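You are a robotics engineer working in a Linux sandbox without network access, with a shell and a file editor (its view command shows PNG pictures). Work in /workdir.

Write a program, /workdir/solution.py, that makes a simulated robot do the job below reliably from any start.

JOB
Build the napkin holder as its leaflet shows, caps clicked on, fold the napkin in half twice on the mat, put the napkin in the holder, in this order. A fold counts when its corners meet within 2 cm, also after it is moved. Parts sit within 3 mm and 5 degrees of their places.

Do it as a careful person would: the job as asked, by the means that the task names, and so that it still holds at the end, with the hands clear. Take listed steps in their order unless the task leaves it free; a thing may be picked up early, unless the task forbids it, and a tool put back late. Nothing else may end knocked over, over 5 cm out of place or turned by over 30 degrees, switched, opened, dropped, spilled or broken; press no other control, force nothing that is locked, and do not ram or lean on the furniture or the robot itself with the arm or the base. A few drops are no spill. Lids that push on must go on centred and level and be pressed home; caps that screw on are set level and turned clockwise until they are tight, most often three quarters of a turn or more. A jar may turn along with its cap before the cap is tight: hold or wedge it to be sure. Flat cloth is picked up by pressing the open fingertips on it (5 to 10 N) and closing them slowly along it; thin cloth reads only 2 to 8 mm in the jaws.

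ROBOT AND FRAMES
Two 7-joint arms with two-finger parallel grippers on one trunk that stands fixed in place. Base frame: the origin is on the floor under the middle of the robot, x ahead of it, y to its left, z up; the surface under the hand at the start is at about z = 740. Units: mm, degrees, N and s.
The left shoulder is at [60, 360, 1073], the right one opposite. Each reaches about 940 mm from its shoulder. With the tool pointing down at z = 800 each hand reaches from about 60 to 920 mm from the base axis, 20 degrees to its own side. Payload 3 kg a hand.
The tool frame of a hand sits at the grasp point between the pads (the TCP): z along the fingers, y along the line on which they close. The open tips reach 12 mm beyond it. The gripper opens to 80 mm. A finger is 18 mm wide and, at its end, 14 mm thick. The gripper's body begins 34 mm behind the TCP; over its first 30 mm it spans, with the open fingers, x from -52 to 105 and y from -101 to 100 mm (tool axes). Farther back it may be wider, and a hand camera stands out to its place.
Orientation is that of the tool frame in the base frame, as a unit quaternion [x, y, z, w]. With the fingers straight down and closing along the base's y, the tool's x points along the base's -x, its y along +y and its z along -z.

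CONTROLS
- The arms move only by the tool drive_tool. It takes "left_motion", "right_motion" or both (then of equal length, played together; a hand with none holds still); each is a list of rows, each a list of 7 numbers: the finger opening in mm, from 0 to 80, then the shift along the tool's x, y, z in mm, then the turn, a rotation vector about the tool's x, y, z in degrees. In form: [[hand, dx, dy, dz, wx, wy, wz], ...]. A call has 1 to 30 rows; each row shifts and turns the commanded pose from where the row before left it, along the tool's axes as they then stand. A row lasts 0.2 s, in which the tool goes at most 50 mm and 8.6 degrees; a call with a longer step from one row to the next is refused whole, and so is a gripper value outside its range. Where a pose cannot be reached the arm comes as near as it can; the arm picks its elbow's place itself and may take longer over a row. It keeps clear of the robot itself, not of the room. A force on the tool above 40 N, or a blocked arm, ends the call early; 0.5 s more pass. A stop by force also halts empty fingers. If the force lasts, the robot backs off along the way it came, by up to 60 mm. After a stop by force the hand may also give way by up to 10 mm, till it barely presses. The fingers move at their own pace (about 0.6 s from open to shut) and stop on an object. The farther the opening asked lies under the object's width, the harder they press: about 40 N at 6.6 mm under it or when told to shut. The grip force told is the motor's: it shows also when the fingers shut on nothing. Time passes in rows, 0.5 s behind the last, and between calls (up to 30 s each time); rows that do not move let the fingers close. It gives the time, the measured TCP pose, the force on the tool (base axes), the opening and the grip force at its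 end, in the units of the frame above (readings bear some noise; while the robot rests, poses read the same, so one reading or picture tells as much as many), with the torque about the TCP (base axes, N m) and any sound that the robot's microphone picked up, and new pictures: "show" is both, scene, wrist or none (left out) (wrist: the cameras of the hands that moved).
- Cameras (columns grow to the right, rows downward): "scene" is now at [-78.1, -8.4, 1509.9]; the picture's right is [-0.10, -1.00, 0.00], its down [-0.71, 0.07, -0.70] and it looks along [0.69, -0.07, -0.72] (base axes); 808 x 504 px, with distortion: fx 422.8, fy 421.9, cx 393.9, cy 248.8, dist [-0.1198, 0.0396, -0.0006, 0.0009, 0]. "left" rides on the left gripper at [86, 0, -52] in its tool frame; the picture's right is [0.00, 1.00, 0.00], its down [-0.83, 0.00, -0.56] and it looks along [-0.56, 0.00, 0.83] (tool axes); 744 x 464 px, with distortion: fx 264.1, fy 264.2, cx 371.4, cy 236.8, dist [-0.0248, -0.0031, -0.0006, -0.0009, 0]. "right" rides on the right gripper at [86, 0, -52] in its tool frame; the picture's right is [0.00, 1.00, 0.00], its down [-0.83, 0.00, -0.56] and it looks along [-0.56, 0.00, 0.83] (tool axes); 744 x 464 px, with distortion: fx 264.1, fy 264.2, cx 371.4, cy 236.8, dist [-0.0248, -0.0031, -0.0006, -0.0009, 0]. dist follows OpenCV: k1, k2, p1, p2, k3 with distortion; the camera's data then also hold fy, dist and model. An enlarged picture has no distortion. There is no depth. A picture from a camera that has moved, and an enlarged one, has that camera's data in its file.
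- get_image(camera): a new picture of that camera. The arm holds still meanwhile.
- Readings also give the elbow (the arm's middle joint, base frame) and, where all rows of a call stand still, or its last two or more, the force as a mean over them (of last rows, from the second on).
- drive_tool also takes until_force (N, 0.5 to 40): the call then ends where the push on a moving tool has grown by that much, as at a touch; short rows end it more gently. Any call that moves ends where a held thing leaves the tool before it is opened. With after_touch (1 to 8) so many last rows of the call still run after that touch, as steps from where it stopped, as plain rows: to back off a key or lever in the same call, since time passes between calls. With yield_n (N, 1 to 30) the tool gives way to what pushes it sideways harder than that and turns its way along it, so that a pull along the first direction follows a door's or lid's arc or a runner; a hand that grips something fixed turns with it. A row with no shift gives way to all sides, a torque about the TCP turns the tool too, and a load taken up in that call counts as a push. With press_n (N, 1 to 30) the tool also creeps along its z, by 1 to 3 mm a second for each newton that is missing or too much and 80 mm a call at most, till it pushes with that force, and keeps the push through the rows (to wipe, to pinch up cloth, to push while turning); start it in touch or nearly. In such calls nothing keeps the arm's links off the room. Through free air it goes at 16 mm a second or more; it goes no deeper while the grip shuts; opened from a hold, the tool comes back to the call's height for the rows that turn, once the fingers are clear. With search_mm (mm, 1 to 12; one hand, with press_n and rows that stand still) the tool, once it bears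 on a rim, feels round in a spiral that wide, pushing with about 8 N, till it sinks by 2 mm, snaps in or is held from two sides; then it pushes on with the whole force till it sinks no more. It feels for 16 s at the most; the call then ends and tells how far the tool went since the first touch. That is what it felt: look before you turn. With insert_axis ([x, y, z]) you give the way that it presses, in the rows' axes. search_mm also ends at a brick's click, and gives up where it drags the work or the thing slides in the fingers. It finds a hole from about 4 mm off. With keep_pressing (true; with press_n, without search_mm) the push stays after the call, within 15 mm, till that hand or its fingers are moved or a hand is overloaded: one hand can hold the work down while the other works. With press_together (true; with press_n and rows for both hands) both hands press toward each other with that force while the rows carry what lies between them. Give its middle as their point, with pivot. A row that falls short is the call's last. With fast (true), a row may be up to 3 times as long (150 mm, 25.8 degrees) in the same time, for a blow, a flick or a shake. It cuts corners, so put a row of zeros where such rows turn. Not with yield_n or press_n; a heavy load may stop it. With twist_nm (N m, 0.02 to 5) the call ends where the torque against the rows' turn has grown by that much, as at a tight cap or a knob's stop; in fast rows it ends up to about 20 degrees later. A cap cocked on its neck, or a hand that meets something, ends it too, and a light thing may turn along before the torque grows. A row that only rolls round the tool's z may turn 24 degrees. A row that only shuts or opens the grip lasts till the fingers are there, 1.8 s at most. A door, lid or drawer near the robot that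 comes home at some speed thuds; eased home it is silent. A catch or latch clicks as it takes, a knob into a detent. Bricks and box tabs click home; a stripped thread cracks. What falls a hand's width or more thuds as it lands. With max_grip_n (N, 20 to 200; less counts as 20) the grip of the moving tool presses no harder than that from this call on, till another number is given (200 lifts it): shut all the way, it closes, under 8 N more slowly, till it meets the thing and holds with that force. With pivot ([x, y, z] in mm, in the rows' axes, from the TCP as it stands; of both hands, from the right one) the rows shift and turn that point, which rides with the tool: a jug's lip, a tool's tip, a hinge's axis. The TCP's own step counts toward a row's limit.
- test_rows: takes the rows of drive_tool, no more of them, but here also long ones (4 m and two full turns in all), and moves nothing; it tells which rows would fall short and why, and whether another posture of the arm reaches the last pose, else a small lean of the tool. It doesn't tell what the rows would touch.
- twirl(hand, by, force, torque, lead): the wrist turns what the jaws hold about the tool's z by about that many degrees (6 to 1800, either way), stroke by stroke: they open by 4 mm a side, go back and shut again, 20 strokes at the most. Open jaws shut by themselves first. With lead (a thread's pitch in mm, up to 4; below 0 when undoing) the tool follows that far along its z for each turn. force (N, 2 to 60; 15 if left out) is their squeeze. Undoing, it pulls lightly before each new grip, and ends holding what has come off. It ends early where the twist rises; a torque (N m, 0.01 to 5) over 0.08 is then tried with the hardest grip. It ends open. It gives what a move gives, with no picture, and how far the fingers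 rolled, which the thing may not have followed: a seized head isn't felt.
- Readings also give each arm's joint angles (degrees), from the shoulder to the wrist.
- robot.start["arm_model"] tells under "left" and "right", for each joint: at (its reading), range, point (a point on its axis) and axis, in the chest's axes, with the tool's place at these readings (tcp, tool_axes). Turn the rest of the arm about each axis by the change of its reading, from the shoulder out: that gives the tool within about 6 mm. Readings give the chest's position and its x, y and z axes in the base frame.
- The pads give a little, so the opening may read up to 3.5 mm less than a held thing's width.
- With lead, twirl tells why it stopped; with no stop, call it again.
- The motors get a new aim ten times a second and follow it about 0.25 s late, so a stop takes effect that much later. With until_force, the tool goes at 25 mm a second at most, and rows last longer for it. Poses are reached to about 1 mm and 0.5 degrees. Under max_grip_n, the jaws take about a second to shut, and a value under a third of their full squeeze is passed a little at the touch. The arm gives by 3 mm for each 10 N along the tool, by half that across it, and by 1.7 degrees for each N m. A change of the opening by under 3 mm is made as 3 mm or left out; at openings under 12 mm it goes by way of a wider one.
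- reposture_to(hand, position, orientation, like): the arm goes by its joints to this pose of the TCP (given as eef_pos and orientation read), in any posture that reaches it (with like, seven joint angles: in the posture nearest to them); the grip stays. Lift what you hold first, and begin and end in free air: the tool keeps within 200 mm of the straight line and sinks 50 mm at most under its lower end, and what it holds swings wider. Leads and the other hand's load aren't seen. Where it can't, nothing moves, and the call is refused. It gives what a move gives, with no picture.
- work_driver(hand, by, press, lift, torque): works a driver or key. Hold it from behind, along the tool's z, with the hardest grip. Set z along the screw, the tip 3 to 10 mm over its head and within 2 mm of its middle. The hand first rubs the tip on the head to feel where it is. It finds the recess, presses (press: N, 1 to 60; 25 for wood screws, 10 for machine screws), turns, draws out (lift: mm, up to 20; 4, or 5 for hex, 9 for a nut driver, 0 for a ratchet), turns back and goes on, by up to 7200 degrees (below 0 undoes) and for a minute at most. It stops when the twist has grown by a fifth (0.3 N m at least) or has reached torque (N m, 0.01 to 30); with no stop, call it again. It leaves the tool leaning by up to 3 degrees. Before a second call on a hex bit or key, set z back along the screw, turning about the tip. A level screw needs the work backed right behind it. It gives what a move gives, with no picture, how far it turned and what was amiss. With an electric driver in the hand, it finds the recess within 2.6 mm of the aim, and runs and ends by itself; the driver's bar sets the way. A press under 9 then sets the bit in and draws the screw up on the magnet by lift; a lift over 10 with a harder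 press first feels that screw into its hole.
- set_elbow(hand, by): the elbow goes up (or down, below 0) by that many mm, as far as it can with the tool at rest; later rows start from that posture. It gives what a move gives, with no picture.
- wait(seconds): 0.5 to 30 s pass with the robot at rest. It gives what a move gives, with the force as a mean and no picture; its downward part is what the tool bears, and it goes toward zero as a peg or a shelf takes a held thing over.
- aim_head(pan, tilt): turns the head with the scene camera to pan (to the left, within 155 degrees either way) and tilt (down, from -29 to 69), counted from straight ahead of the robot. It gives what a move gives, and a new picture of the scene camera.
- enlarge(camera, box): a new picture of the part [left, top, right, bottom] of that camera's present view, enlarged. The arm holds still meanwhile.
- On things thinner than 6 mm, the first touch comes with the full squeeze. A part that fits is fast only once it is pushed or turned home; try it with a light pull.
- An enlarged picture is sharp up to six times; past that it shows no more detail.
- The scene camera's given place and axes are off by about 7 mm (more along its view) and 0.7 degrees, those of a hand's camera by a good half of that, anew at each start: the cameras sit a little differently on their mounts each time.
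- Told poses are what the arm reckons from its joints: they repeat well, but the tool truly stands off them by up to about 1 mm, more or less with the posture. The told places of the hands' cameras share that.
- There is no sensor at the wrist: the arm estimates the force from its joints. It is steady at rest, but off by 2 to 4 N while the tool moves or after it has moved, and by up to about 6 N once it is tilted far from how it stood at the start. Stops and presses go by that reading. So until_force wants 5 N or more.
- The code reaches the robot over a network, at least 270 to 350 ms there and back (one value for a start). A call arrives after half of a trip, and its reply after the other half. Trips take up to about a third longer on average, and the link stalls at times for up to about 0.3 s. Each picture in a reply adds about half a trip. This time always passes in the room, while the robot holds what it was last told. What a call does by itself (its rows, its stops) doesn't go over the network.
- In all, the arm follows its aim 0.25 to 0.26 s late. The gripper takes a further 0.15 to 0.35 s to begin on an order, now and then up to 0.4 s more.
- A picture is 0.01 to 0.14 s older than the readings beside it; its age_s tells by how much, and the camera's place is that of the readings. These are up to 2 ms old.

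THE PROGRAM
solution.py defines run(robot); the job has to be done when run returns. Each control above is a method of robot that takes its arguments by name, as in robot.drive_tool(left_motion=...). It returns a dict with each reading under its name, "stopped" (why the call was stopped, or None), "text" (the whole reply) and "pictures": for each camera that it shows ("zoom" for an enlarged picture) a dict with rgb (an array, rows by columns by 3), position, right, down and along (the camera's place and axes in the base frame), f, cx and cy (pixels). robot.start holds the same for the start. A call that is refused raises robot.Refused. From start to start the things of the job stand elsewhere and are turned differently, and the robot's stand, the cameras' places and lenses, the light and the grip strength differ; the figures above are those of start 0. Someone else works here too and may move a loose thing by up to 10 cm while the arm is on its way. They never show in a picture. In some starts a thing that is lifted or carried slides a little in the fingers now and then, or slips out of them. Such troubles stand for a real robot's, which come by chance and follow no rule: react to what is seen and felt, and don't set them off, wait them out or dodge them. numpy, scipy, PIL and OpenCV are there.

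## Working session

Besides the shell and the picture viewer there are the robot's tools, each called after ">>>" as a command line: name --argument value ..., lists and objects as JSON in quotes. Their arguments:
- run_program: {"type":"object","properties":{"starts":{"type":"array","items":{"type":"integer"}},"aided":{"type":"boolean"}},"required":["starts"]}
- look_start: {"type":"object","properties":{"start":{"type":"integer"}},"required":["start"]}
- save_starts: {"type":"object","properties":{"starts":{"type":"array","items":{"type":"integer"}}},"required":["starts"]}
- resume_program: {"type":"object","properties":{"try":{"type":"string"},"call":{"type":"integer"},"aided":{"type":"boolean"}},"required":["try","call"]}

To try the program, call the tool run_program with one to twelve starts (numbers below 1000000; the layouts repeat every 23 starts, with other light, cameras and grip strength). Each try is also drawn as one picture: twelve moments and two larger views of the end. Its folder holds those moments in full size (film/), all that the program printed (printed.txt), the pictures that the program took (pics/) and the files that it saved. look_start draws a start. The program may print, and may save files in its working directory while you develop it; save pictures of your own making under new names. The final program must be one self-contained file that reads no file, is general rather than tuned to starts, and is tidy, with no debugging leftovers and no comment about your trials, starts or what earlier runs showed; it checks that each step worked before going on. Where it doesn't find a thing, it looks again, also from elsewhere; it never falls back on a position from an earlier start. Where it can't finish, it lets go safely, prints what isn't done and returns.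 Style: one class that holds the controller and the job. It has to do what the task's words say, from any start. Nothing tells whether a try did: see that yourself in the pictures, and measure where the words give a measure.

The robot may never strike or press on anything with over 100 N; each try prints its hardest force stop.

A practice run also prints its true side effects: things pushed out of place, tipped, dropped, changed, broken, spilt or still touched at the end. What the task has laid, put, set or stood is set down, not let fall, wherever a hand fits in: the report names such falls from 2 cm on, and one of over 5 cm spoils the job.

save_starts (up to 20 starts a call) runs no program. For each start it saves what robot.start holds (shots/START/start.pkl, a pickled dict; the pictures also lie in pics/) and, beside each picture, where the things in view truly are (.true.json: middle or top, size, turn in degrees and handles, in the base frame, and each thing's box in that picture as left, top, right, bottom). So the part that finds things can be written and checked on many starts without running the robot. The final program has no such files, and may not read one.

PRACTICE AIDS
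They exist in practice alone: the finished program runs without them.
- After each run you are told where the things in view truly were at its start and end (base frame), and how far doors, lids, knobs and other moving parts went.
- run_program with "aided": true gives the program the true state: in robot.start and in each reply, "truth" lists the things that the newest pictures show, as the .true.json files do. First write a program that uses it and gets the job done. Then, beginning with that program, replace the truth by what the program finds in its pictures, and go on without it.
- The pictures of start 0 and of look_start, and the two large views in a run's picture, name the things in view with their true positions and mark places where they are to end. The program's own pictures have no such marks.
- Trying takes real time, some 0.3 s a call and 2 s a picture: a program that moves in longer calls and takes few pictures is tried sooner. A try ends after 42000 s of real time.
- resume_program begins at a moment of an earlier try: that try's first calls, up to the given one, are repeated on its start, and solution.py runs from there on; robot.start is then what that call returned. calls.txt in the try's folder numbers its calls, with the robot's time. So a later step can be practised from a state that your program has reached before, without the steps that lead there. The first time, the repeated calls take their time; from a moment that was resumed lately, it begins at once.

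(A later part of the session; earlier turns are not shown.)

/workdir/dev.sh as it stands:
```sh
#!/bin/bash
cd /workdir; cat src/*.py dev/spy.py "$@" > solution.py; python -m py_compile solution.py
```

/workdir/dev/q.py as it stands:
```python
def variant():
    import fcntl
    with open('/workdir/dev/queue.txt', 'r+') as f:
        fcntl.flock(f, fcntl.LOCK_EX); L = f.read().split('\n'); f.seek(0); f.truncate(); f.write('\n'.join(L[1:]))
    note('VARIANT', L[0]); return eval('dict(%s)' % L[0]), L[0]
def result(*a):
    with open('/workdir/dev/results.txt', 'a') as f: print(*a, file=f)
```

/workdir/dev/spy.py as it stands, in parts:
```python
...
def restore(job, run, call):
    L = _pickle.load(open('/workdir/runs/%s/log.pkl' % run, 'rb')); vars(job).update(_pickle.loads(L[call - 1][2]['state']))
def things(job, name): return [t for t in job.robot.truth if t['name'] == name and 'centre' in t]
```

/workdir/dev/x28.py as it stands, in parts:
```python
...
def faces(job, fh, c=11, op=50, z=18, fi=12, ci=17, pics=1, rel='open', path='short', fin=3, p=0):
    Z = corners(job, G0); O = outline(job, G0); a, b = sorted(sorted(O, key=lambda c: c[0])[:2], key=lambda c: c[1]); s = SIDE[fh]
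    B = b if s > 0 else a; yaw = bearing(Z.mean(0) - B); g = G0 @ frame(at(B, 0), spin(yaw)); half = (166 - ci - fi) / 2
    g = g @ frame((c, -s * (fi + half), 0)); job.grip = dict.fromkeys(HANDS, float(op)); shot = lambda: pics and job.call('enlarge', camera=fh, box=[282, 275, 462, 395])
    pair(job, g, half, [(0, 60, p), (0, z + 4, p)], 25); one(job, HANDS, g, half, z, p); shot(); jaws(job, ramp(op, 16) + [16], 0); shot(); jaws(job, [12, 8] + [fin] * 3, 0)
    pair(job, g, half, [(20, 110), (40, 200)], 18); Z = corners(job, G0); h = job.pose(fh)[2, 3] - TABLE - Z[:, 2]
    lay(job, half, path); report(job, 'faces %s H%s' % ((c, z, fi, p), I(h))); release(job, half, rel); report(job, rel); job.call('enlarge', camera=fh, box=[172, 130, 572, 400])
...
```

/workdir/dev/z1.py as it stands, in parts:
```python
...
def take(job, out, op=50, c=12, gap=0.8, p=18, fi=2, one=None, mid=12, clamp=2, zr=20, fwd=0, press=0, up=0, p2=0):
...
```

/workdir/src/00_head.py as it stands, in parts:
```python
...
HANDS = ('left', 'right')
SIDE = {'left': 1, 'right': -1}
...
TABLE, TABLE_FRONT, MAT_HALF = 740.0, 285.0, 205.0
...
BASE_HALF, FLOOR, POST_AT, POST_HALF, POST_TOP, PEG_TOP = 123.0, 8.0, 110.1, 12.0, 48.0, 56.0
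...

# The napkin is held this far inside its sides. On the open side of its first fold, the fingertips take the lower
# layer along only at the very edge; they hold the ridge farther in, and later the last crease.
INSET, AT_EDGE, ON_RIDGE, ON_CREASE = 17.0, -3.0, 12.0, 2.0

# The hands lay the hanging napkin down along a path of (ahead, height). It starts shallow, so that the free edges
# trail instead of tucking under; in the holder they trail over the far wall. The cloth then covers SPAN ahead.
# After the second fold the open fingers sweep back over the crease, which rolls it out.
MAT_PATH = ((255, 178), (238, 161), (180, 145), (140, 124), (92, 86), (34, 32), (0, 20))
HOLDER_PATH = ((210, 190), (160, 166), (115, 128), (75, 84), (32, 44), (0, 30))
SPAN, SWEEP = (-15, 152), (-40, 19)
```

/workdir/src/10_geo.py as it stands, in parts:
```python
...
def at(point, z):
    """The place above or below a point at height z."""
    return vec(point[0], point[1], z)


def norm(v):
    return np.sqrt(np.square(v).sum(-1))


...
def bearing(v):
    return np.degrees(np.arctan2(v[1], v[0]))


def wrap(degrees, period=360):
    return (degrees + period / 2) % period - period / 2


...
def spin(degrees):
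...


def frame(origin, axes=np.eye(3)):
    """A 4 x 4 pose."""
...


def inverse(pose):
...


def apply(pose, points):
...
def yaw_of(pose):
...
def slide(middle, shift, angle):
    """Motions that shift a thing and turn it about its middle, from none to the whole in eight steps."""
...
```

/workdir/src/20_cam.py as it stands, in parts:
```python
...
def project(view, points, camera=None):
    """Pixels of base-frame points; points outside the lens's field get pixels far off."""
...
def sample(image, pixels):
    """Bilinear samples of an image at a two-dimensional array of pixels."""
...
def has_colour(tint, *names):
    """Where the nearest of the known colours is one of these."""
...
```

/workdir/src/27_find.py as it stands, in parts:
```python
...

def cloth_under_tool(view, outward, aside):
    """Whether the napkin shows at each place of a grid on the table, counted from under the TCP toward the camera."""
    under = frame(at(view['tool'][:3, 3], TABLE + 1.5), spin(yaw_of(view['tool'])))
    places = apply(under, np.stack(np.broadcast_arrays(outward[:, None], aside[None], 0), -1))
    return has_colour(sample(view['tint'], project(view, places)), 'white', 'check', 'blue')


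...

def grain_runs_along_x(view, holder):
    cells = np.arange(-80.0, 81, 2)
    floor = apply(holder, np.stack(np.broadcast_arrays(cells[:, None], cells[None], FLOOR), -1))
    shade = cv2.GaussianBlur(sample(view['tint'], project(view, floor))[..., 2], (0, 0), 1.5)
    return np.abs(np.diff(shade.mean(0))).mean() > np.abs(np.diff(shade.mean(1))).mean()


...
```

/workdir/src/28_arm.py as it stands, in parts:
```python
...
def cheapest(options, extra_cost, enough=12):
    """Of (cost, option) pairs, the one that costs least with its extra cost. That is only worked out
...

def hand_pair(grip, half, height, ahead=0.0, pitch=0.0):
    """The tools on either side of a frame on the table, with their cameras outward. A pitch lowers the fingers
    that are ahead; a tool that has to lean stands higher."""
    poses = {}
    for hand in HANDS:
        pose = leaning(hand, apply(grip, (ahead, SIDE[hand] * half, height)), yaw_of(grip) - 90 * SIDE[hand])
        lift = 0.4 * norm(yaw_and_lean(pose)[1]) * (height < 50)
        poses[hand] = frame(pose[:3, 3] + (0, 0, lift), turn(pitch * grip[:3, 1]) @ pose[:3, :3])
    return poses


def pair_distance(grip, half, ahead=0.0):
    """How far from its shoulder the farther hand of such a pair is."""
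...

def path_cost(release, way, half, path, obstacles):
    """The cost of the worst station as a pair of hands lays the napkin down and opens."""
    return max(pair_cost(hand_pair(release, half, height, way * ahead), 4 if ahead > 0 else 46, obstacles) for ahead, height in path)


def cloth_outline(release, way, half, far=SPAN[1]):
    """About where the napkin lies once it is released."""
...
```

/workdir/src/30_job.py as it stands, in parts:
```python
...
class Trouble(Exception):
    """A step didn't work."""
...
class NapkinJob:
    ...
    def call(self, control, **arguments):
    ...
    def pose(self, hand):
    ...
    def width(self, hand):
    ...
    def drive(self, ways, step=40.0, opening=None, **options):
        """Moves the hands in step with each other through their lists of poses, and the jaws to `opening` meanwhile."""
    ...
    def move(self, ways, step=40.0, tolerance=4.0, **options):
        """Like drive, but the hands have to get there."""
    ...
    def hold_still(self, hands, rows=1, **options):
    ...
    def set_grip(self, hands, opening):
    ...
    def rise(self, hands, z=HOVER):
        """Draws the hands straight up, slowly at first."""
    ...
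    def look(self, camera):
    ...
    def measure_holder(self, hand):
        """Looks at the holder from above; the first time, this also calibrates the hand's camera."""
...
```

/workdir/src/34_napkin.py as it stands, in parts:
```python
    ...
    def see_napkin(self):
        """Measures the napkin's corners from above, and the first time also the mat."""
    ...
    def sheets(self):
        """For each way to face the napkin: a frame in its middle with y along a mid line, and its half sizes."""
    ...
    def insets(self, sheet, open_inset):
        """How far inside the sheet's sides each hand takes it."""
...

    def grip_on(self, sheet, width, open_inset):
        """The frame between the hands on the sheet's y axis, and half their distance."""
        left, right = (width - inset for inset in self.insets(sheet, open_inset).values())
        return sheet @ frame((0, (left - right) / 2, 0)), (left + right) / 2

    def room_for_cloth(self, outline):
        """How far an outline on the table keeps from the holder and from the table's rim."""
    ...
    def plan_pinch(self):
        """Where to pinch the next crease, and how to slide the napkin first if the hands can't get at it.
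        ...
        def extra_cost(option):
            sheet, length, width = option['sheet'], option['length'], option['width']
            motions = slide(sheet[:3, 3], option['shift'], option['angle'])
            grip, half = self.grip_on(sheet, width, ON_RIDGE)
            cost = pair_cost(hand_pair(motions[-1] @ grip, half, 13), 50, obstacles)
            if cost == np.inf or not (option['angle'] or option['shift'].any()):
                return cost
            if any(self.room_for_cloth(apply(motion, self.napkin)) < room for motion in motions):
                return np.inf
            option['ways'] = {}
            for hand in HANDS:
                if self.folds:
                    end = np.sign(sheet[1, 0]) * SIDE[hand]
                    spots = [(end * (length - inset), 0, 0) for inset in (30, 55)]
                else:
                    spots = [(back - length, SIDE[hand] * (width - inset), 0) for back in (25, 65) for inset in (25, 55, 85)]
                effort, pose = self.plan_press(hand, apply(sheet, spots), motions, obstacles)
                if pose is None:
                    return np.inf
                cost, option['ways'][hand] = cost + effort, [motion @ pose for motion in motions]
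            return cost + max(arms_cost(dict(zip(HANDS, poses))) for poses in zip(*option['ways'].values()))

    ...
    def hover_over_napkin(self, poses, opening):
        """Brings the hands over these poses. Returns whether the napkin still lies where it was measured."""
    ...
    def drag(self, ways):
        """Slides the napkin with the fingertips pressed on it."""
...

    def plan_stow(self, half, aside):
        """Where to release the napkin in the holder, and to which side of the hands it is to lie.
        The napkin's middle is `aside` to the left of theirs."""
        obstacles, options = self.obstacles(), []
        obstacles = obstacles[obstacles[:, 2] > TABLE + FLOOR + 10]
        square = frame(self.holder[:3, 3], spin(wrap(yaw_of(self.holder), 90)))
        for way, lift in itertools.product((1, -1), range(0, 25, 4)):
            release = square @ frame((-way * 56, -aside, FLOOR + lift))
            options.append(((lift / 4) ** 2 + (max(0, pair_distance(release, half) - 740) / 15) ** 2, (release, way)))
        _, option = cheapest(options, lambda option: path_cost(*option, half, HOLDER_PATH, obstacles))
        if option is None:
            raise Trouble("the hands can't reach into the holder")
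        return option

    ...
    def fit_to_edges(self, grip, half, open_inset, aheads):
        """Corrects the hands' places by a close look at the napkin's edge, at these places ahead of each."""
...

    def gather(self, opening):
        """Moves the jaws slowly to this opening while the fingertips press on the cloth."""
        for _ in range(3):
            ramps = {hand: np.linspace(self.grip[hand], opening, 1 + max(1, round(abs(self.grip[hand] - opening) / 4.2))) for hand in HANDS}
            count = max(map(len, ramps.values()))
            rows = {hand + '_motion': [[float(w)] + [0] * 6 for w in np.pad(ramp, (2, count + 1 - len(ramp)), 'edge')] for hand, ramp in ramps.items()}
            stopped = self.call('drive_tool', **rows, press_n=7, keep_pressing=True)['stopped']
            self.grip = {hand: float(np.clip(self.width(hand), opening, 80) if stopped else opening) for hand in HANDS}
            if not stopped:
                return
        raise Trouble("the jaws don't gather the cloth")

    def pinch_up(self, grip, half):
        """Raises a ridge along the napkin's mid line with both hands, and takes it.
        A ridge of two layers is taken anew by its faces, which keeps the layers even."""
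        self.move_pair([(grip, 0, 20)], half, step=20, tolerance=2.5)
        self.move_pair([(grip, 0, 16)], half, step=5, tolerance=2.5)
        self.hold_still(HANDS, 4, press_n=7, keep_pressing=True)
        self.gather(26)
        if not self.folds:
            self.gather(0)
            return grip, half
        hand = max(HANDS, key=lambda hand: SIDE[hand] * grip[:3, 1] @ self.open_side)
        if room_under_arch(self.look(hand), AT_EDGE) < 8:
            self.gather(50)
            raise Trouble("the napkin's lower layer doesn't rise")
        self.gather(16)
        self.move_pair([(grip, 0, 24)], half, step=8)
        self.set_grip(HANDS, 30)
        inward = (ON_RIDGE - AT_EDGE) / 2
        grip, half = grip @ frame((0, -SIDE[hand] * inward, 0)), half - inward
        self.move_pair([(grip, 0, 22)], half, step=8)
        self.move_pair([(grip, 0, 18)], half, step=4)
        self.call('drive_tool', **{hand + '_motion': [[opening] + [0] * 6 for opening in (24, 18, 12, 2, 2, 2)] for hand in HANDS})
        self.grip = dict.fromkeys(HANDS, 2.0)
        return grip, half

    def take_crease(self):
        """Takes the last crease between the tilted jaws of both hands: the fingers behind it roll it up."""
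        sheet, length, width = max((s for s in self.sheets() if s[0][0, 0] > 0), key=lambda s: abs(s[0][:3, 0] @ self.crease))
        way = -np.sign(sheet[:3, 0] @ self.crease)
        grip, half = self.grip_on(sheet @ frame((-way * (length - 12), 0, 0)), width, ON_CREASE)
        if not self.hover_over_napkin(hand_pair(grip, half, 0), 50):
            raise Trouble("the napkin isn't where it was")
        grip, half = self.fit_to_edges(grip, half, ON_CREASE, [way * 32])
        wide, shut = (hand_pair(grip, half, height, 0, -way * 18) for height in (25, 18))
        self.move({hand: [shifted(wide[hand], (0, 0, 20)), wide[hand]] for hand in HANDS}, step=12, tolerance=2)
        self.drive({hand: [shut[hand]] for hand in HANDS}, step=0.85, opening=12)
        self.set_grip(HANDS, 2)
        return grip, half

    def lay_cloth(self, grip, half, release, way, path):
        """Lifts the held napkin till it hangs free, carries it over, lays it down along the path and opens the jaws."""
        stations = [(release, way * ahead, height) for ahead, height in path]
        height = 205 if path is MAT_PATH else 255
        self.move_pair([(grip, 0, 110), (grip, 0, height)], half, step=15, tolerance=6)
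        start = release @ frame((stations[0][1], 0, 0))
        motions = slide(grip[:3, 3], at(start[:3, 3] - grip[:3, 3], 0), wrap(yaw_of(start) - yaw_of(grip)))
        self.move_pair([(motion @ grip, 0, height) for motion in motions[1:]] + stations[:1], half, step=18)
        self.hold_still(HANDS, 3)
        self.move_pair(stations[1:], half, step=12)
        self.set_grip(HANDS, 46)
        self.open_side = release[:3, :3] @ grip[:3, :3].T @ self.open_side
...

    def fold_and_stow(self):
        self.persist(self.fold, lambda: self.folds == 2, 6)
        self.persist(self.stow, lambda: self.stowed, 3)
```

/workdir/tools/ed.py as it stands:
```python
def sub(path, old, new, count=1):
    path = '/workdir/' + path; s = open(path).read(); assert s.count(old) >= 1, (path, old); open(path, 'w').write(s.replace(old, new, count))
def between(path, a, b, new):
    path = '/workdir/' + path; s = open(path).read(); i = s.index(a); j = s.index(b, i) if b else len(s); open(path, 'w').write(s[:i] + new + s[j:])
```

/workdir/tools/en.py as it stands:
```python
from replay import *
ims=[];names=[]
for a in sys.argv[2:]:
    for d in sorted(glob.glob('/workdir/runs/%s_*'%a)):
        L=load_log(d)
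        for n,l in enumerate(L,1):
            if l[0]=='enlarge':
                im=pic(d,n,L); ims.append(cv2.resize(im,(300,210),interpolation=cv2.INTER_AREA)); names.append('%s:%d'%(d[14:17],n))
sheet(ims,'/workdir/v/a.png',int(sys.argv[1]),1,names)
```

View /workdir/v/a.png

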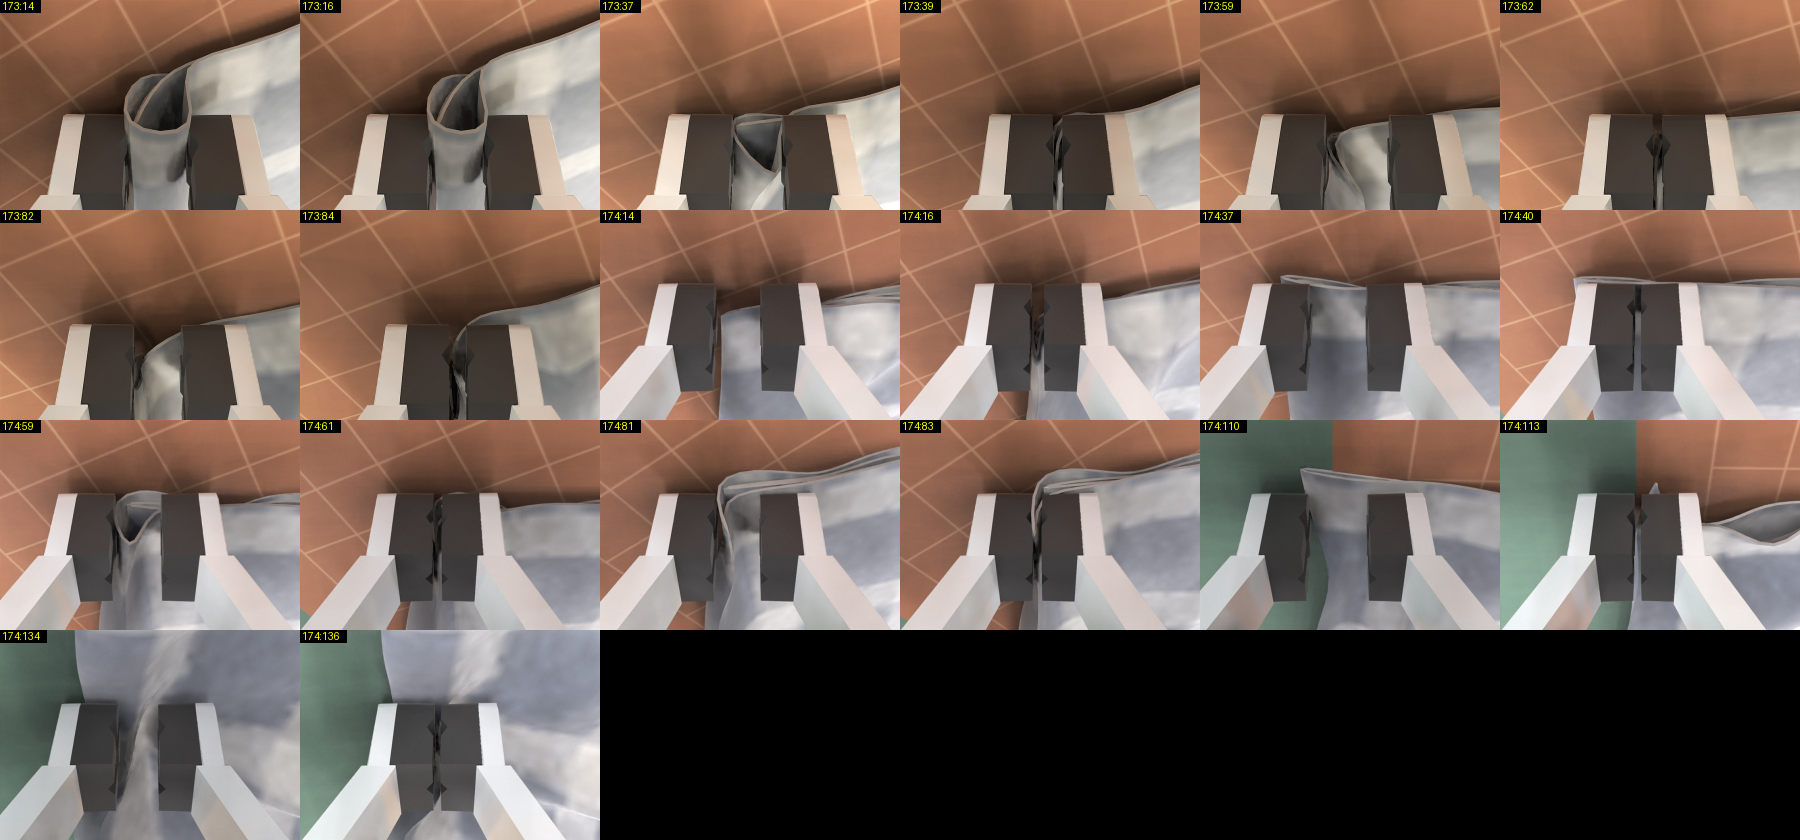

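```bash
cd /workdir; cat > dev/z2.py <<'EOF'
ST = {92: 75, 94: 62, 96: 76, 97: 64, 98: 76, 99: 76}
I = lambda a: str(np.round(a).astype(int).tolist()).replace(' ', '')
def corners(job, g=np.eye(4)):
    for cam in ('left', 'right', 'scene'):
        job.call('get_image', camera=cam); t = things(job, 'napkin')
        if t: break
    t = t[0]; job.top = t['top_z'] - TABLE; return apply(inverse(g), np.array(t['own_corners'], float))
def spread(Z): return max(norm(a - b) for a in Z for b in Z)
G = frame((520, 170, TABLE))
def pair(job, g, half, path, step=12, **k):
    return job.drive({h: [hand_pair(g, half, z, a, *p)[h] for a, z, *p in path] for h in HANDS}, step=step, **k)
def WF(job): return '/'.join('%.1f,%d' % (job.width(h), job.reading[h + '_finger_force']) for h in job.order)
def rep(job, out, full=True):
    Z = corners(job, G); out += ['e%d' % spread(Z), 't%d' % job.top] + [I(Z[:, 0]), I(Z[:, 1] - Z[:, 1].mean())] * full
def jaws(job, *ws):
    job.call('drive_tool', **{h + '_motion': [[float(w)] + [0] * 6 for w in ws] for h in HANDS}); job.grip = dict.fromkeys(HANDS, float(ws[-1]))
def cycle(job, out, grip, half, end=((0, 20),), loose=(), op=46, after=(), take=((0, 18),), op2=30):
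    shot = lambda: job.call('enlarge', camera=job.order[0], box=[262, 235, 482, 389])
    out.append(WF(job)); pair(job, grip, half, [(0, 110), (0, 205)], 15); job.hold_still(HANDS, 5); out.append('H' + I(job.pose('left')[2, 3] - corners(job)[:, 2]))
    pair(job, G, half, [(255, 205), MAT_PATH[0]], 18); job.hold_still(HANDS, 3); pair(job, G, half, list(MAT_PATH[1:-1]) + list(end[:1]))
    if end[1:]: pair(job, G, half, end[1:], 5)
    shot(); rep(job, out, False); x = end[-1][0]
    if loose: jaws(job, loose[0], loose[0]); pair(job, G, half, loose[1:], 4); x = loose[-1][0]
    jaws(job, op, op)
    if after: pair(job, G, half, after, 5); x = after[-1][0]
    pair(job, G, half, [(x, 46)]); rep(job, out); shot()
    x = take[0][0]; pair(job, G, half, [(x, 46), (x, 26)]); pair(job, G, half, take, 4, opening=op2); jaws(job, *[w for w in (24, 18) if w < op2], 12, 2, 2, 2)
    return G @ frame((take[-1][0], 0, 0))
def main(job):
    v, name = variant(); restore(job, '171_start%d' % v['s'], ST[v['s']]); lines = [str(v['s'])]
    try:
        l, r = (job.pose(h)[:3, 3] for h in HANDS); grip = frame(at((l + r) / 2, TABLE), spin(bearing(l - r) - 90)); half = norm((l - r)[:2]) / 2
        job.order = sorted(HANDS, key=lambda h: -SIDE[h] * grip[:3, 1] @ job.open_side)
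        grip, half = job.pinch_up(*job.fit_to_edges(grip, half, AT_EDGE, (-27, 27)))
        for t in v['t']:
            out = [str(t).replace("'", '').replace(': ', '=').replace(' ', '')]; lines.append(out); grip = cycle(job, out, grip, half, **t); lines[-1] = ' '.join(out)
        lines.append(WF(job))
    finally: result('\n  '.join(map(str, lines)))
EOF
./dev.sh dev/q.py dev/z2.py; : > dev/results.txt; T="dict(),dict(end=((0,20),(-10,17),(-45,17)),take=((-45,18),)),dict(end=((0,20),(-10,15.5),(-45,15.5),(-48,19)),take=((-48,18),)),dict(end=((0,24),(-45,24)),take=((-45,18),)),dict(loose=(12,(-18,20)),take=((-18,18),)),dict(after=((0,25),(-40,25)),take=((-18,18),),op2=40)"; printf "s=97,t=[$T]\ns=92,t=[$T]\n" > dev/queue.txt
```

```text
(no output)
```

>>> resume_program --try "runs/171_start97" --call 64 --aided true

```text
start 97: the program ran to its end; ended at 371 s after 111 calls; force stops 0; side effects: plaid napkin is still touched; picture: runs/175_start97/film.png
truly, at the start (base frame, mm): holder middle [647.0, -97.0, 768.0], turned -84.0 degrees; snowflake panel middle [649.0, -290.0, 764.0], turned -9.0 degrees; lettered panel middle [643.0, -326.0, 764.0], turned -9.0 degrees; snowflake panel middle [638.0, -361.0, 764.0], turned -9.0 degrees; lettered panel middle [632.0, -397.0, 764.0], turned -9.0 degrees; snow cap middle [814.0, -24.0, 750.0], turned -109.0 degrees; snow cap middle [816.0, 42.0, 750.0], turned -106.0 degrees; snow cap middle [813.0, -125.0, 750.0], turned -93.0 degrees; snow cap middle [798.0, -356.0, 750.0], turned 149.0 degrees; napkin middle [652.0, 278.0, 741.0], its own corners [[496.0, 456.0, 741.0], [472.0, 123.0, 741.0], [808.0, 105.0, 741.0], [831.0, 424.0, 741.0]], 98% lying open; mat top [710.0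, 260.0, 740.0], turned 90.0 degrees; holder top [647.0, -97.0, 748.0], turned 96.0 degrees; panel rest middle [640.0, -344.0, 748.0], turned -99.0 degrees; long snowflake arm middle [585.0, -472.0, 746.0], turned -3.0 degrees; long snowflake arm middle [735.0, -472.0, 746.0], turned 3.0 degrees; long snowflake arm middle [585.0, -538.0, 746.0], turned 1.0 degrees
truly, at the end (base frame, mm): holder middle [647.0, -97.0, 768.0], turned -84.0 degrees; snowflake panel middle [649.0, -290.0, 764.0], turned -9.0 degrees; lettered panel middle [643.0, -326.0, 764.0], turned -9.0 degrees; snowflake panel middle [638.0, -361.0, 764.0], turned -9.0 degrees; lettered panel middle [632.0, -397.0, 764.0], turned -9.0 degrees; snow cap middle [814.0, -24.0, 750.0], turned -109.0 degrees; snow cap middle [813.0, -125.0, 750.0], turned -93.0 degrees; snow cap middle [798.0, -356.0, 750.0], turned 149.0 degrees; napkin middle [633.0, 226.0, 756.0], its own corners [[602.0, 341.0, 741.0], [686.0, 250.0, 772.0], [586.0, 217.0, 741.0], [608.0, 228.0, 740.0]], 22% lying open
calls 111 time 370
```

>>> resume_program --try "runs/171_start92" --call 75 --aided true

```text
start 92: the program ran to its end; ended at 428 s after 111 calls; force stops 0; side effects: plaid napkin is still touched; picture: runs/176_start92/film.png
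truly, at the start (base frame, mm): holder middle [559.0, -224.0, 768.0], turned -90.0 degrees; snowflake panel middle [542.0, -397.0, 764.0], turned -5.0 degrees; lettered panel middle [539.0, -433.0, 764.0], turned -5.0 degrees; snowflake panel middle [536.0, -469.0, 764.0], turned -5.0 degrees; lettered panel middle [533.0, -505.0, 764.0], turned -5.0 degrees; snow cap middle [799.0, -342.0, 750.0], turned -120.0 degrees; snow cap middle [808.0, -161.0, 750.0], turned -72.0 degrees; snow cap middle [744.0, -293.0, 750.0], turned -70.0 degrees; snow cap middle [723.0, -125.0, 750.0], turned 54.0 degrees; napkin middle [725.0, 181.0, 741.0], its own corners [[540.0, 328.0, 741.0], [576.0, -4.0, 741.0], [910.0, 40.0, 741.0], [874.0, 356.0, 741.0]], 98% lying open; mat top [710.0, 110.0, 740.0], turned 90.0 degrees; holder top [559.0, -224.0, 748.0], turned 90.0 degrees; panel rest middle [538.0, -451.0, 748.0], turned -95.0 degrees; long snowflake arm middle [585.0, -622.0, 746.0], turned -3.0 degrees; long snowflake arm middle [585.0, -688.0, 746.0], turned 1.0 degrees; long snowflake arm middle [735.0, -622.0, 746.0], turned 3.0 degrees
truly, at the end (base frame, mm): holder middle [559.0, -224.0, 768.0], turned -90.0 degrees; snowflake panel middle [542.0, -397.0, 764.0], turned -5.0 degrees; lettered panel middle [539.0, -433.0, 764.0], turned -5.0 degrees; snowflake panel middle [536.0, -469.0, 764.0], turned -5.0 degrees; lettered panel middle [533.0, -505.0, 764.0], turned -5.0 degrees; snow cap middle [799.0, -342.0, 750.0], turned -120.0 degrees; snow cap middle [744.0, -293.0, 750.0], turned -70.0 degrees; napkin middle [577.0, 166.0, 742.0], its own corners [[663.0, 241.0, 744.0], [658.0, 240.0, 741.0], [663.0, 240.0, 742.0], [661.0, 237.0, 743.0]], 25%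 lying open; mat top [710.0, 110.0, 740.0], turned 90.0 degrees; holder top [559.0, -224.0, 748.0], turned 90.0 degrees; star ornament pack middle [550.0, 610.0, 778.0], turned -90.0 degrees; snowflake ornament pack middle [650.0, 610.0, 778.0], turned -84.0 degrees
calls 111 time 428
```

```bash
cd /workdir && cat dev/results.txt; cd tools; python en.py 6 175 176
```

```text
97
  {} 4.6,11/2.0,3 H[166,167,170,167] e22 t26 e23 t27 [155,136,146,149] [9,-5,-10,6]
  {end=((0,20),(-10,17),(-45,17)),take=((-45,18),)} 4.6,12/4.3,11 H[166,170,168,162] e19 t27 e18 t25 [121,115,115,113] [8,-8,-8,8]
  {end=((0,20),(-10,15.5),(-45,15.5),(-48,19)),take=((-48,18),)} 4.6,12/4.1,13 H[167,169,171,166] e6 t29 e6 t13 [104,98,103,100] [0,2,-2,0]
  {end=((0,24),(-45,24)),take=((-45,18),)} 2.3,3/1.4,0 H[131,179,204,204] e87 t55 e92 t56 [75,123,32,57] [38,-4,-18,-18]
  {loose=(12,(-18,20)),take=((-18,18),)} 2.3,2/0.9,0 H[138,183,204,204] e126 t71 e128 t71 [81,166,66,88] [82,-9,-42,-31]
  {after=((0,25),(-40,25)),take=((-18,18),),op2=40} 2.3,0/2.0,0 H[204,173,204,205] e128 t71 e128 t71 [82,167,66,88] [82,-9,-42,-31]
  1.7,0/1.7,0
92
  {} 4.2,13/3.8,9 H[166,164,169,165] e18 t24 e16 t17 [153,137,147,146] [1,3,-3,-2]
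  {end=((0,20),(-10,17),(-45,17)),take=((-45,18),)} 4.2,16/3.8,13 H[167,169,171,167] e8 t19 e10 t16 [115,105,111,110] [0,2,0,-3]
  {end=((0,20),(-10,15.5),(-45,15.5),(-48,19)),take=((-48,18),)} 4.5,15/2.6,41 H[166,169,169,165] e8 t20 e8 t15 [106,98,102,102] [2,0,0,-2]
  {end=((0,24),(-45,24)),take=((-45,18),)} 4.5,15/2.6,40 H[166,169,169,164] e10 t24 e10 t15 [109,99,104,104] [1,2,1,-3]
  {loose=(12,(-18,20)),take=((-18,18),)} 4.2,18/2.6,40 H[166,169,169,164] e9 t21 e9 t16 [141,132,137,136] [1,1,0,-3]
  {after=((0,25),(-40,25)),take=((-18,18),),op2=40} 4.5,15/3.8,9 H[166,170,170,166] e9 t21 e8 t14 [152,144,150,149] [2,0,1,-3]
  4.5,14/3.8,9
```

View /workdir/v/a.png

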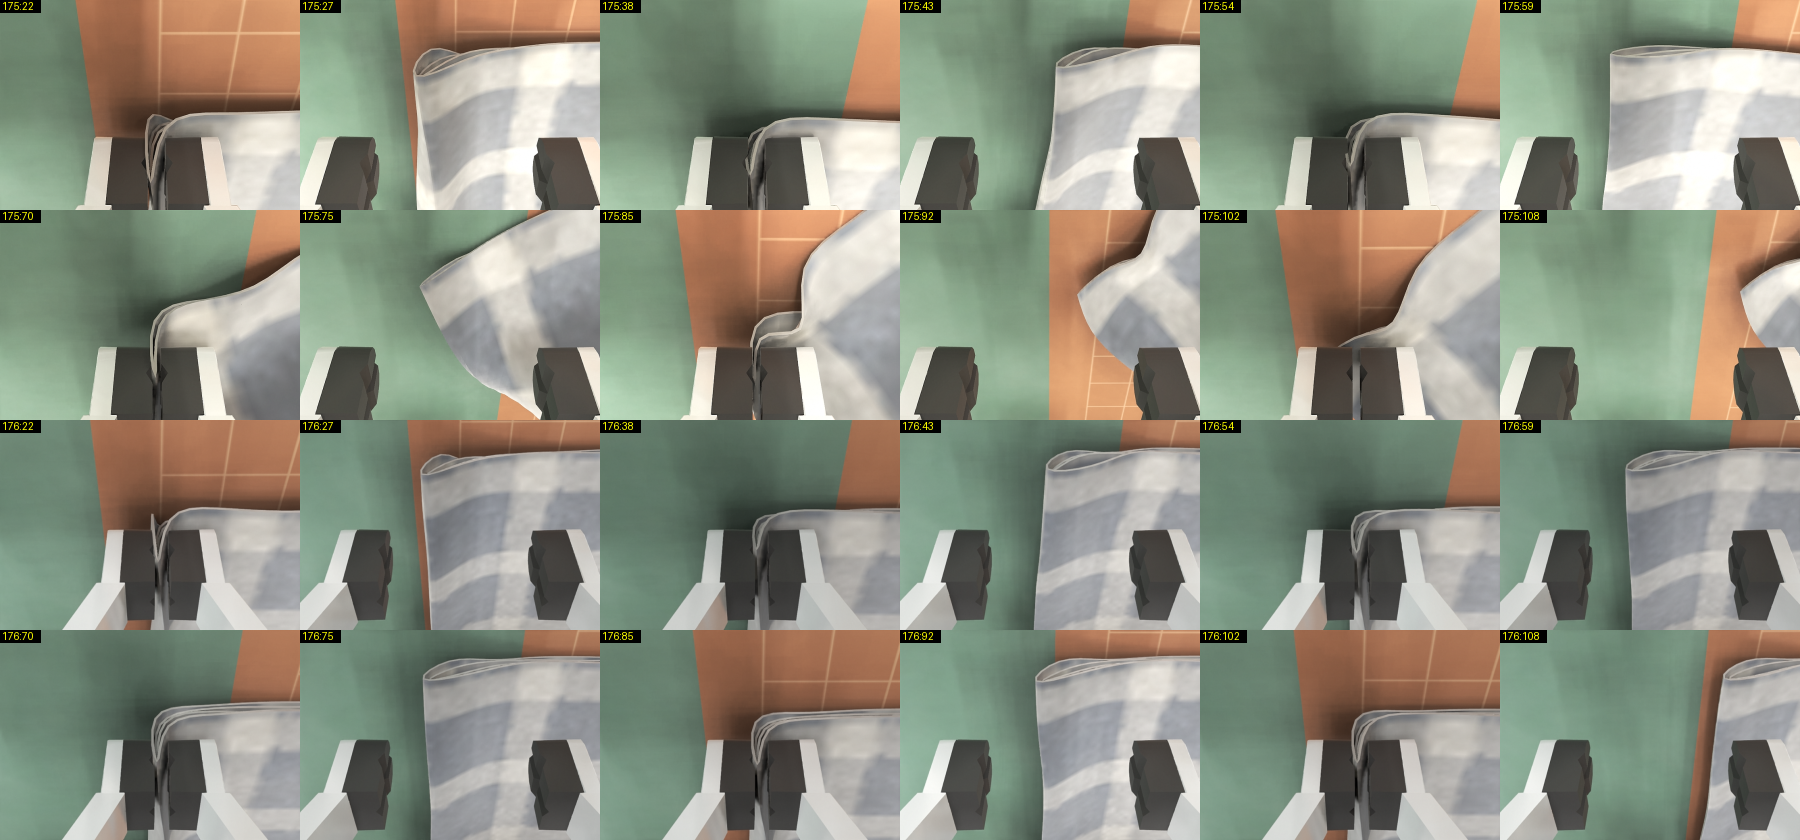

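```bash
cd /workdir/tools && python - <<'EOF'
from ed import *
between('src/00_head.py', "# The napkin is held this far", None, '''# The napkin is held this far inside its sides. On the open side of its first fold, the fingertips take the lower
# layer along only at the very edge; then they hold it farther in. A crease is taken this deep.
INSET, AT_EDGE, OPEN_INSET, CREASE_DEPTH = 17.0, -3.0, 12.0, 11.0

# The hands lay the hanging napkin down along a path of (ahead, height). It starts shallow, so that the free edges
# trail instead of tucking under; in the holder they trail over the far wall. Four layers are dragged a little at the
# end, which draws them even. The cloth then covers SPAN ahead.
FOLD_PATHS = (((255, 178), (238, 161), (180, 145), (140, 124), (92, 86), (34, 32), (0, 20)),
              ((275, 178), (258, 161), (200, 145), (160, 124), (112, 86), (58, 32), (38, 16), (3, 16), (0, 19)))
HOLDER_PATH = ((215, 190), (165, 166), (122, 128), (88, 84), (56, 40), (34, 16), (3, 16), (0, 19))
SPAN = (-15, 152)
''')
between('src/27_find.py', "def cloth_under_tool(", "def grain_runs_along_x(", '''def cloth_at(view, place, xs, ys):
    """Whether the napkin shows at each point of a grid in a frame on the table."""
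    points = apply(place, np.stack(np.broadcast_arrays(xs[:, None], ys[None], 1.5), -1))
    return has_colour(sample(view['tint'], project(view, points)), 'white', 'check', 'blue')


def edge_offset(view, place, reach):
    """How far along a frame's x axis the napkin's edge lies, if it is within this reach. Else None."""
    xs = np.arange(reach, -reach, -0.5)
    cloth = cloth_at(view, place, xs, np.arange(-10, 11, 2))
    agreement = np.cumsum(1 - 2 * cloth, axis=0) + cloth.sum(0)
    clear = (agreement.max(0) > 0.85 * len(xs)) & cloth[-4] & ~cloth[4]
    return np.median(xs[agreement.argmax(0)][clear]) - 0.25 if clear.mean() > 0.5 else None


def room_under_arch(view):
    """How much of the table shows between the jaws under a raised edge of the napkin, in square mm."""
    under = frame(at(view['tool'][:3, 3], TABLE), spin(yaw_of(view['tool'])))
    return (~cloth_at(view, under, np.arange(-14, -3, 0.5) + AT_EDGE, np.arange(-10, 10, 0.5))).sum() / 4


''')
sub('src/28_arm.py', "4 if ahead > 0 else 46", "4 if ahead else 30")
p = 'src/34_napkin.py'
sub(p, "self.grip_on(sheet, width, ON_RIDGE)\n", "self.grip_on(sheet, width)\n")
sub(p, "def grip_on(self, sheet, width, open_inset):", "def grip_on(self, sheet, width, open_inset=OPEN_INSET):")
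between(p, "    def plan_stow(", "    def gather(", '''    def plan_stow(self, half):
        """Where to release the napkin in the holder, to which side of the hands it is to lie, and their path."""
        obstacles, options = self.obstacles(), []
        obstacles = obstacles[obstacles[:, 2] > TABLE + FLOOR + 10]
        square = frame(at(self.holder[:3, 3], TABLE + FLOOR), spin(wrap(yaw_of(self.holder), 90)))
        for way, aside, lowest in itertools.product((1, -1), range(-8, 9, 4), range(16, 53, 4)):
            release = square @ frame((-way * 60, aside, 0))
            path = [(ahead, max(height, lowest)) for ahead, height in HOLDER_PATH]
            options.append((lowest + (max(0, pair_distance(release, half) - 740) / 15) ** 2, (release, way, path)))
        _, option = cheapest(options, lambda option: path_cost(*option, half, obstacles), enough=40)
        if option is None:
            raise Trouble("the hands can't reach into the holder")
        return option

    def plan_lay(self, half):
        """Where on the mat to release the folded napkin, to which side of the hands it is to lie, and their path."""
        obstacles, options, path = self.obstacles(), [], FOLD_PATHS[self.folds]
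        for way, yaw in itertools.product((1, -1), range(-50, 51, 10)):
            later = (yaw / 30) ** 2 if self.folds else ((abs(yaw) - 25) / 20) ** 2
            for x, y in itertools.product(range(-130, 131, 10), repeat=2):
                release = frame(apply(self.mat, (x, y, 0)), spin(yaw)) @ frame((-way * sum(SPAN) / 2, 0, 0))
                overhang = np.abs(apply(inverse(self.mat), cloth_outline(release, way, half))[:, :2]).max() - MAT_HALF
                distance = pair_distance(release, half)
                if overhang < 25 and (distance < 790 or not self.folds):
                    cost = (max(0, overhang + 8) / 6) ** 2 + (max(0, distance - 740) / 15) ** 2 + distance / 200
                    cost += (max(0, pair_distance(release, half, way * path[0][0]) - 760) / 40) ** 2
                    options.append((later + cost, (release, way, path)))

        def extra_cost(option):
            room = self.room_for_cloth(cloth_outline(*option[:2], half, path[0][0]))
            return np.inf if room < 12 else path_cost(*option, half, obstacles) + (max(0, 35 - room) / 10) ** 2

        _, option = cheapest(options, extra_cost, enough=30)
        if option is None:
            raise Trouble('there is no room on the mat')
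        return option

    def move_pair(self, stations, half, **options):
        """Takes both hands through stations of (frame on the table, ahead, height)."""
        pairs = [hand_pair(grip, half, height, ahead) for grip, ahead, height in stations]
        self.move({hand: [pair[hand] for pair in pairs] for hand in HANDS}, **options)

    def fit_to_edges(self, grip, half, open_inset, way=0):
        """Corrects the hands' places by a close look from each at the napkin's side under the fingers, and at
        the crease too if the napkin lies to one side (`way`) of it."""
        self.move_pair([(grip, 0, 46)], half, step=20)
        places = []
        for hand, inset in self.insets(grip, open_inset).items():
            view, place = self.look(hand), grip @ frame((0, SIDE[hand] * half, 0))
            sides = [edge_offset(view, place @ frame((ahead, SIDE[hand] * inset, 0), spin(90 * SIDE[hand])), 19)
                     for ahead in ([way * 32] if way else [-27, 27])]
            crease = edge_offset(view, place @ frame((-way * CREASE_DEPTH, -SIDE[hand] * 10, 0), spin(90 + 90 * way)), 16) if way else 0
            if crease is None or None in sides:
                raise Trouble("the napkin's edge isn't where it was")
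            places.append(apply(place, (-way * crease, SIDE[hand] * min(sides), 0)))
        left, right = places
        return frame((left + right) / 2, spin(bearing(left - right) - 90)), norm(left - right) / 2

''')
sub('src/28_arm.py', "def path_cost(release, way, half, path, obstacles):", "def path_cost(release, way, path, half, obstacles):")
sub('src/28_arm.py', '''def hand_pair(grip, half, height, ahead=0.0, pitch=0.0):
    """The tools on either side of a frame on the table, with their cameras outward. A pitch lowers the fingers
    that are ahead; a tool that has to lean stands higher."""''', '''def hand_pair(grip, half, height, ahead=0.0, pitch=0.0):
    """The tools on either side of a frame on the table, with their cameras outward. One that leans stands higher."""''')
between(p, "        hand = max(HANDS, key=lambda hand: SIDE[hand] * grip", "    def fold_and_stow(", '''        hand = max(HANDS, key=lambda hand: SIDE[hand] * grip[:3, 1] @ self.open_side)
        if room_under_arch(self.look(hand)) < 8:
            self.gather(50)
            raise Trouble("the napkin's lower layer doesn't rise")
        self.gather(16)
        self.move_pair([(grip, 0, 24)], half, step=8)
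        self.set_grip(HANDS, 30)
        inward = (OPEN_INSET - AT_EDGE) / 2
        grip, half = grip @ frame((0, -SIDE[hand] * inward, 0)), half - inward
        self.clamp(grip, half)
        return grip, half

    def clamp(self, grip, half, height=18):
        """Lowers the open jaws round a ridge or crease, clear of the table, and shuts them slowly on its faces."""
        self.move_pair([(grip, 0, 23)], half, step=8)
        self.move_pair([(grip, 0, height)], half, step=4)
        openings = [*range(int(self.grip['left']) - 6, 11, -6), 2, 2, 2]
        self.call('drive_tool', **{hand + '_motion': [[opening] + [0] * 6 for opening in openings] for hand in HANDS})
        self.grip = dict.fromkeys(HANDS, 2.0)

    def take_crease(self):
        """Takes the last crease, which bulges up from the mat, with both hands."""
        sheet, length, width = max((s for s in self.sheets() if s[0][0, 0] > 0), key=lambda s: abs(s[0][:3, 0] @ self.crease))
        way = -np.sign(sheet[:3, 0] @ self.crease)
        grip, half = self.grip_on(sheet @ frame((-way * (length - CREASE_DEPTH), 0, 0)), width)
        if not self.hover_over_napkin(hand_pair(grip, half, 0), 42):
            raise Trouble("the napkin isn't where it was")
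        grip, half = self.fit_to_edges(grip, half, OPEN_INSET, way)
        self.clamp(grip, half)
        return grip, half

    def lay_cloth(self, grip, half, release, way, path):
        """Lifts the held napkin till it hangs free, carries it over, lays it down along the path and lets go."""
        stations = [(release, way * ahead, height) for ahead, height in path]
        height = 255 if self.folds == 2 else 205
        self.move_pair([(grip, 0, 110), (grip, 0, height)], half, step=15, tolerance=6)
        start = release @ frame((stations[0][1], 0, 0))
        motions = slide(grip[:3, 3], at(start[:3, 3] - grip[:3, 3], 0), wrap(yaw_of(start) - yaw_of(grip)))
        self.move_pair([(motion @ grip, 0, height) for motion in motions[1:]] + stations[:1], half, step=18)
        self.hold_still(HANDS, 3)
        self.move_pair(stations[1:-3], half, step=12)
        self.move_pair(stations[-3:], half, step=6 if self.folds else 12)
        self.set_grip(HANDS, 30)
        self.rise(HANDS, 870)
        self.open_side = release[:3, :3] @ grip[:3, :3].T @ self.open_side
        self.napkin, self.crease = cloth_outline(release, way, half), -way * release[:3, 0]

    def fold(self):
        for _ in range(6):
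            self.see_napkin()
            sheet, width, ways = self.plan_pinch()
            if ways:
                self.drag(ways)
            elif self.hover_over_napkin(hand_pair(*self.grip_on(sheet, width, AT_EDGE), 0), 50):
                break
        else:
            raise Trouble("the napkin can't be brought within reach")
        lay = self.plan_lay(self.grip_on(sheet, width)[1])
        grip, half = self.pinch_up(*self.fit_to_edges(*self.grip_on(sheet, width, AT_EDGE), AT_EDGE))
        self.lay_cloth(grip, half, *lay)
        if not self.folds:
            self.open_side = -self.crease
        self.folds += 1

    def stow(self):
        """Takes the folded napkin by its last crease and lays it into the holder."""
        self.measure_holder('right')
        self.see_napkin()
        grip, half = self.take_crease()
        self.lay_cloth(grip, half, *self.plan_stow(half))
        self.stowed = True

''')
between('dev/z2.py', "def cycle(", None, '''def main(job):
    v, name = variant(); restore(job, '171_start%d' % v['s'], ST[v['s']]); lines = [str(v['s'])]
    try:
        l, r = (job.pose(h)[:3, 3] for h in HANDS); grip = frame(at((l + r) / 2, TABLE), spin(bearing(l - r) - 90)); half = norm((l - r)[:2]) / 2
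        job.order = sorted(HANDS, key=lambda h: -SIDE[h] * grip[:3, 1] @ job.open_side)
        grip, half = job.pinch_up(*job.fit_to_edges(grip, half, AT_EDGE)); mp = job.move_pair; shot = lambda: job.call('enlarge', camera=job.order[0], box=[262, 235, 482, 389])
        def move_pair(st, half, **k):
            mp(st, half, **k)
            if st[-1][2] == 178: out.append('H' + I(job.pose('left')[2, 3] - corners(job)[:, 2]))
            if st[-1][2] == 46: shot()
        job.move_pair = move_pair; out = []
        for k, t in enumerate([{}] + v['t']):
            out = [str(t).replace("'", '').replace(': ', '=').replace(' ', '')]; lines.append(out)
            if k:
                globals()['CREASE_DEPTH'] = t.get('c', 11); NapkinJob.clamp.__defaults__ = (t.get('z', 18),)
                job.see_napkin(); grip, half = job.take_crease(); shot()
            out.append(WF(job)); low = t.get('low', 16)
            job.lay_cloth(grip, half, G, 1, [(a, max(z, low)) for a, z in FOLD_PATHS[1]]); rep(job, out); lines[-1] = ' '.join(out)
            if int(out[-4][1:]) > 40: break
    finally: result('\\n  '.join(map(str, lines)))
''')
EOF
cd ..; ./dev.sh dev/q.py dev/z2.py; : > dev/results.txt; T="{},{},dict(low=32)"; for s in 97 99 94 96; do echo "s=$s,t=[$T]"; done > dev/queue.txt
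```

```text
(no output)
```

>>> resume_program --try "runs/171_start97" --call 64 --aided true

```text
start 97: the program ran to its end; ended at 360 s after 96 calls; force stops 0; side effects: none; picture: runs/177_start97/film.png
truly, at the start (base frame, mm): holder middle [647.0, -97.0, 768.0], turned -84.0 degrees; snowflake panel middle [649.0, -290.0, 764.0], turned -9.0 degrees; lettered panel middle [643.0, -326.0, 764.0], turned -9.0 degrees; snowflake panel middle [638.0, -361.0, 764.0], turned -9.0 degrees; lettered panel middle [632.0, -397.0, 764.0], turned -9.0 degrees; snow cap middle [814.0, -24.0, 750.0], turned -109.0 degrees; snow cap middle [816.0, 42.0, 750.0], turned -106.0 degrees; snow cap middle [813.0, -125.0, 750.0], turned -93.0 degrees; snow cap middle [798.0, -356.0, 750.0], turned 149.0 degrees; napkin middle [652.0, 278.0, 741.0], its own corners [[496.0, 456.0, 741.0], [472.0, 123.0, 741.0], [808.0, 105.0, 741.0], [831.0, 424.0, 741.0]], 98% lying open; mat top [710.0, 260.0, 740.0], turned 90.0 degrees; holder top [647.0, -97.0, 748.0], turned 96.0 degrees; panel rest middle [640.0, -344.0, 748.0], turned -99.0 degrees; long snowflake arm middle [585.0, -472.0, 746.0], turned -3.0 degrees; long snowflake arm middle [735.0, -472.0, 746.0], turned 3.0 degrees; long snowflake arm middle [585.0, -538.0, 746.0], turned 1.0 degrees
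truly, at the end (base frame, mm): holder middle [647.0, -97.0, 768.0], turned -84.0 degrees; snowflake panel middle [649.0, -290.0, 764.0], turned -9.0 degrees; lettered panel middle [643.0, -326.0, 764.0], turned -9.0 degrees; snowflake panel middle [638.0, -361.0, 764.0], turned -9.0 degrees; lettered panel middle [632.0, -397.0, 764.0], turned -9.0 degrees; snow cap middle [814.0, -24.0, 750.0], turned -109.0 degrees; snow cap middle [816.0, 42.0, 750.0], turned -106.0 degrees; snow cap middle [813.0, -125.0, 750.0], turned -93.0 degrees; snow cap middle [798.0, -356.0, 750.0], turned 149.0 degrees; napkin middle [599.0, 124.0, 746.0], its own corners [[693.0, 159.0, 755.0], [685.0, 137.0, 741.0], [709.0, 138.0, 748.0], [698.0, 159.0, 755.0]], 27% lying open; mat top [710.0, 260.0, 740.0], turned 90.0 degrees; holder top [647.0, -97.0, 748.0], turned 96.0 degrees
calls 96 time 359
```

>>> resume_program --try "runs/171_start99" --call 76 --aided true

```text
start 99: the program ran to its end; ended at 411 s after 96 calls; force stops 0; side effects: none; picture: runs/178_start99/film.png
truly, at the start (base frame, mm): holder middle [559.0, -68.0, 768.0], turned -177.0 degrees; snowflake panel middle [578.0, -290.0, 764.0], turned -8.0 degrees; lettered panel middle [573.0, -326.0, 764.0], turned -8.0 degrees; snowflake panel middle [568.0, -362.0, 764.0], turned -8.0 degrees; lettered panel middle [563.0, -397.0, 764.0], turned -8.0 degrees; snow cap middle [795.0, -30.0, 750.0], turned -82.0 degrees; snow cap middle [732.0, -6.0, 750.0], turned 103.0 degrees; snow cap middle [762.0, 37.0, 750.0], turned -117.0 degrees; snow cap middle [811.0, 38.0, 750.0], turned -51.0 degrees; napkin middle [687.0, 306.0, 741.0], its own corners [[485.0, 430.0, 741.0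], [561.0, 105.0, 741.0], [887.0, 188.0, 741.0], [814.0, 498.0, 741.0]], 98% lying open; mat top [710.0, 260.0, 740.0], turned 90.0 degrees; holder top [559.0, -68.0, 748.0], turned 3.0 degrees; panel rest middle [571.0, -344.0, 748.0], turned -98.0 degrees; long snowflake arm middle [585.0, -472.0, 746.0], turned -3.0 degrees
truly, at the end (base frame, mm): holder middle [559.0, -68.0, 768.0], turned -177.0 degrees; snowflake panel middle [578.0, -290.0, 764.0], turned -8.0 degrees; lettered panel middle [573.0, -326.0, 764.0], turned -8.0 degrees; snowflake panel middle [568.0, -362.0, 764.0], turned -8.0 degrees; lettered panel middle [563.0, -397.0, 764.0], turned -8.0 degrees; snow cap middle [795.0, -30.0, 750.0], turned -82.0 degrees; snow cap middle [732.0, -6.0, 750.0], turned 103.0 degrees; snow cap middle [762.0, 37.0, 750.0], turned -117.0 degrees; snow cap middle [811.0, 38.0, 750.0], turned -51.0 degrees; napkin middle [588.0, 172.0, 742.0], its own corners [[671.0, 253.0, 743.0], [665.0, 250.0, 741.0], [667.0, 252.0, 742.0], [668.0, 250.0, 742.0]], 27% lying open; mat top [710.0, 260.0, 740.0], turned 90.0 degrees; holder top [559.0, -68.0, 748.0], turned 3.0 degrees
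calls 96 time 411
```

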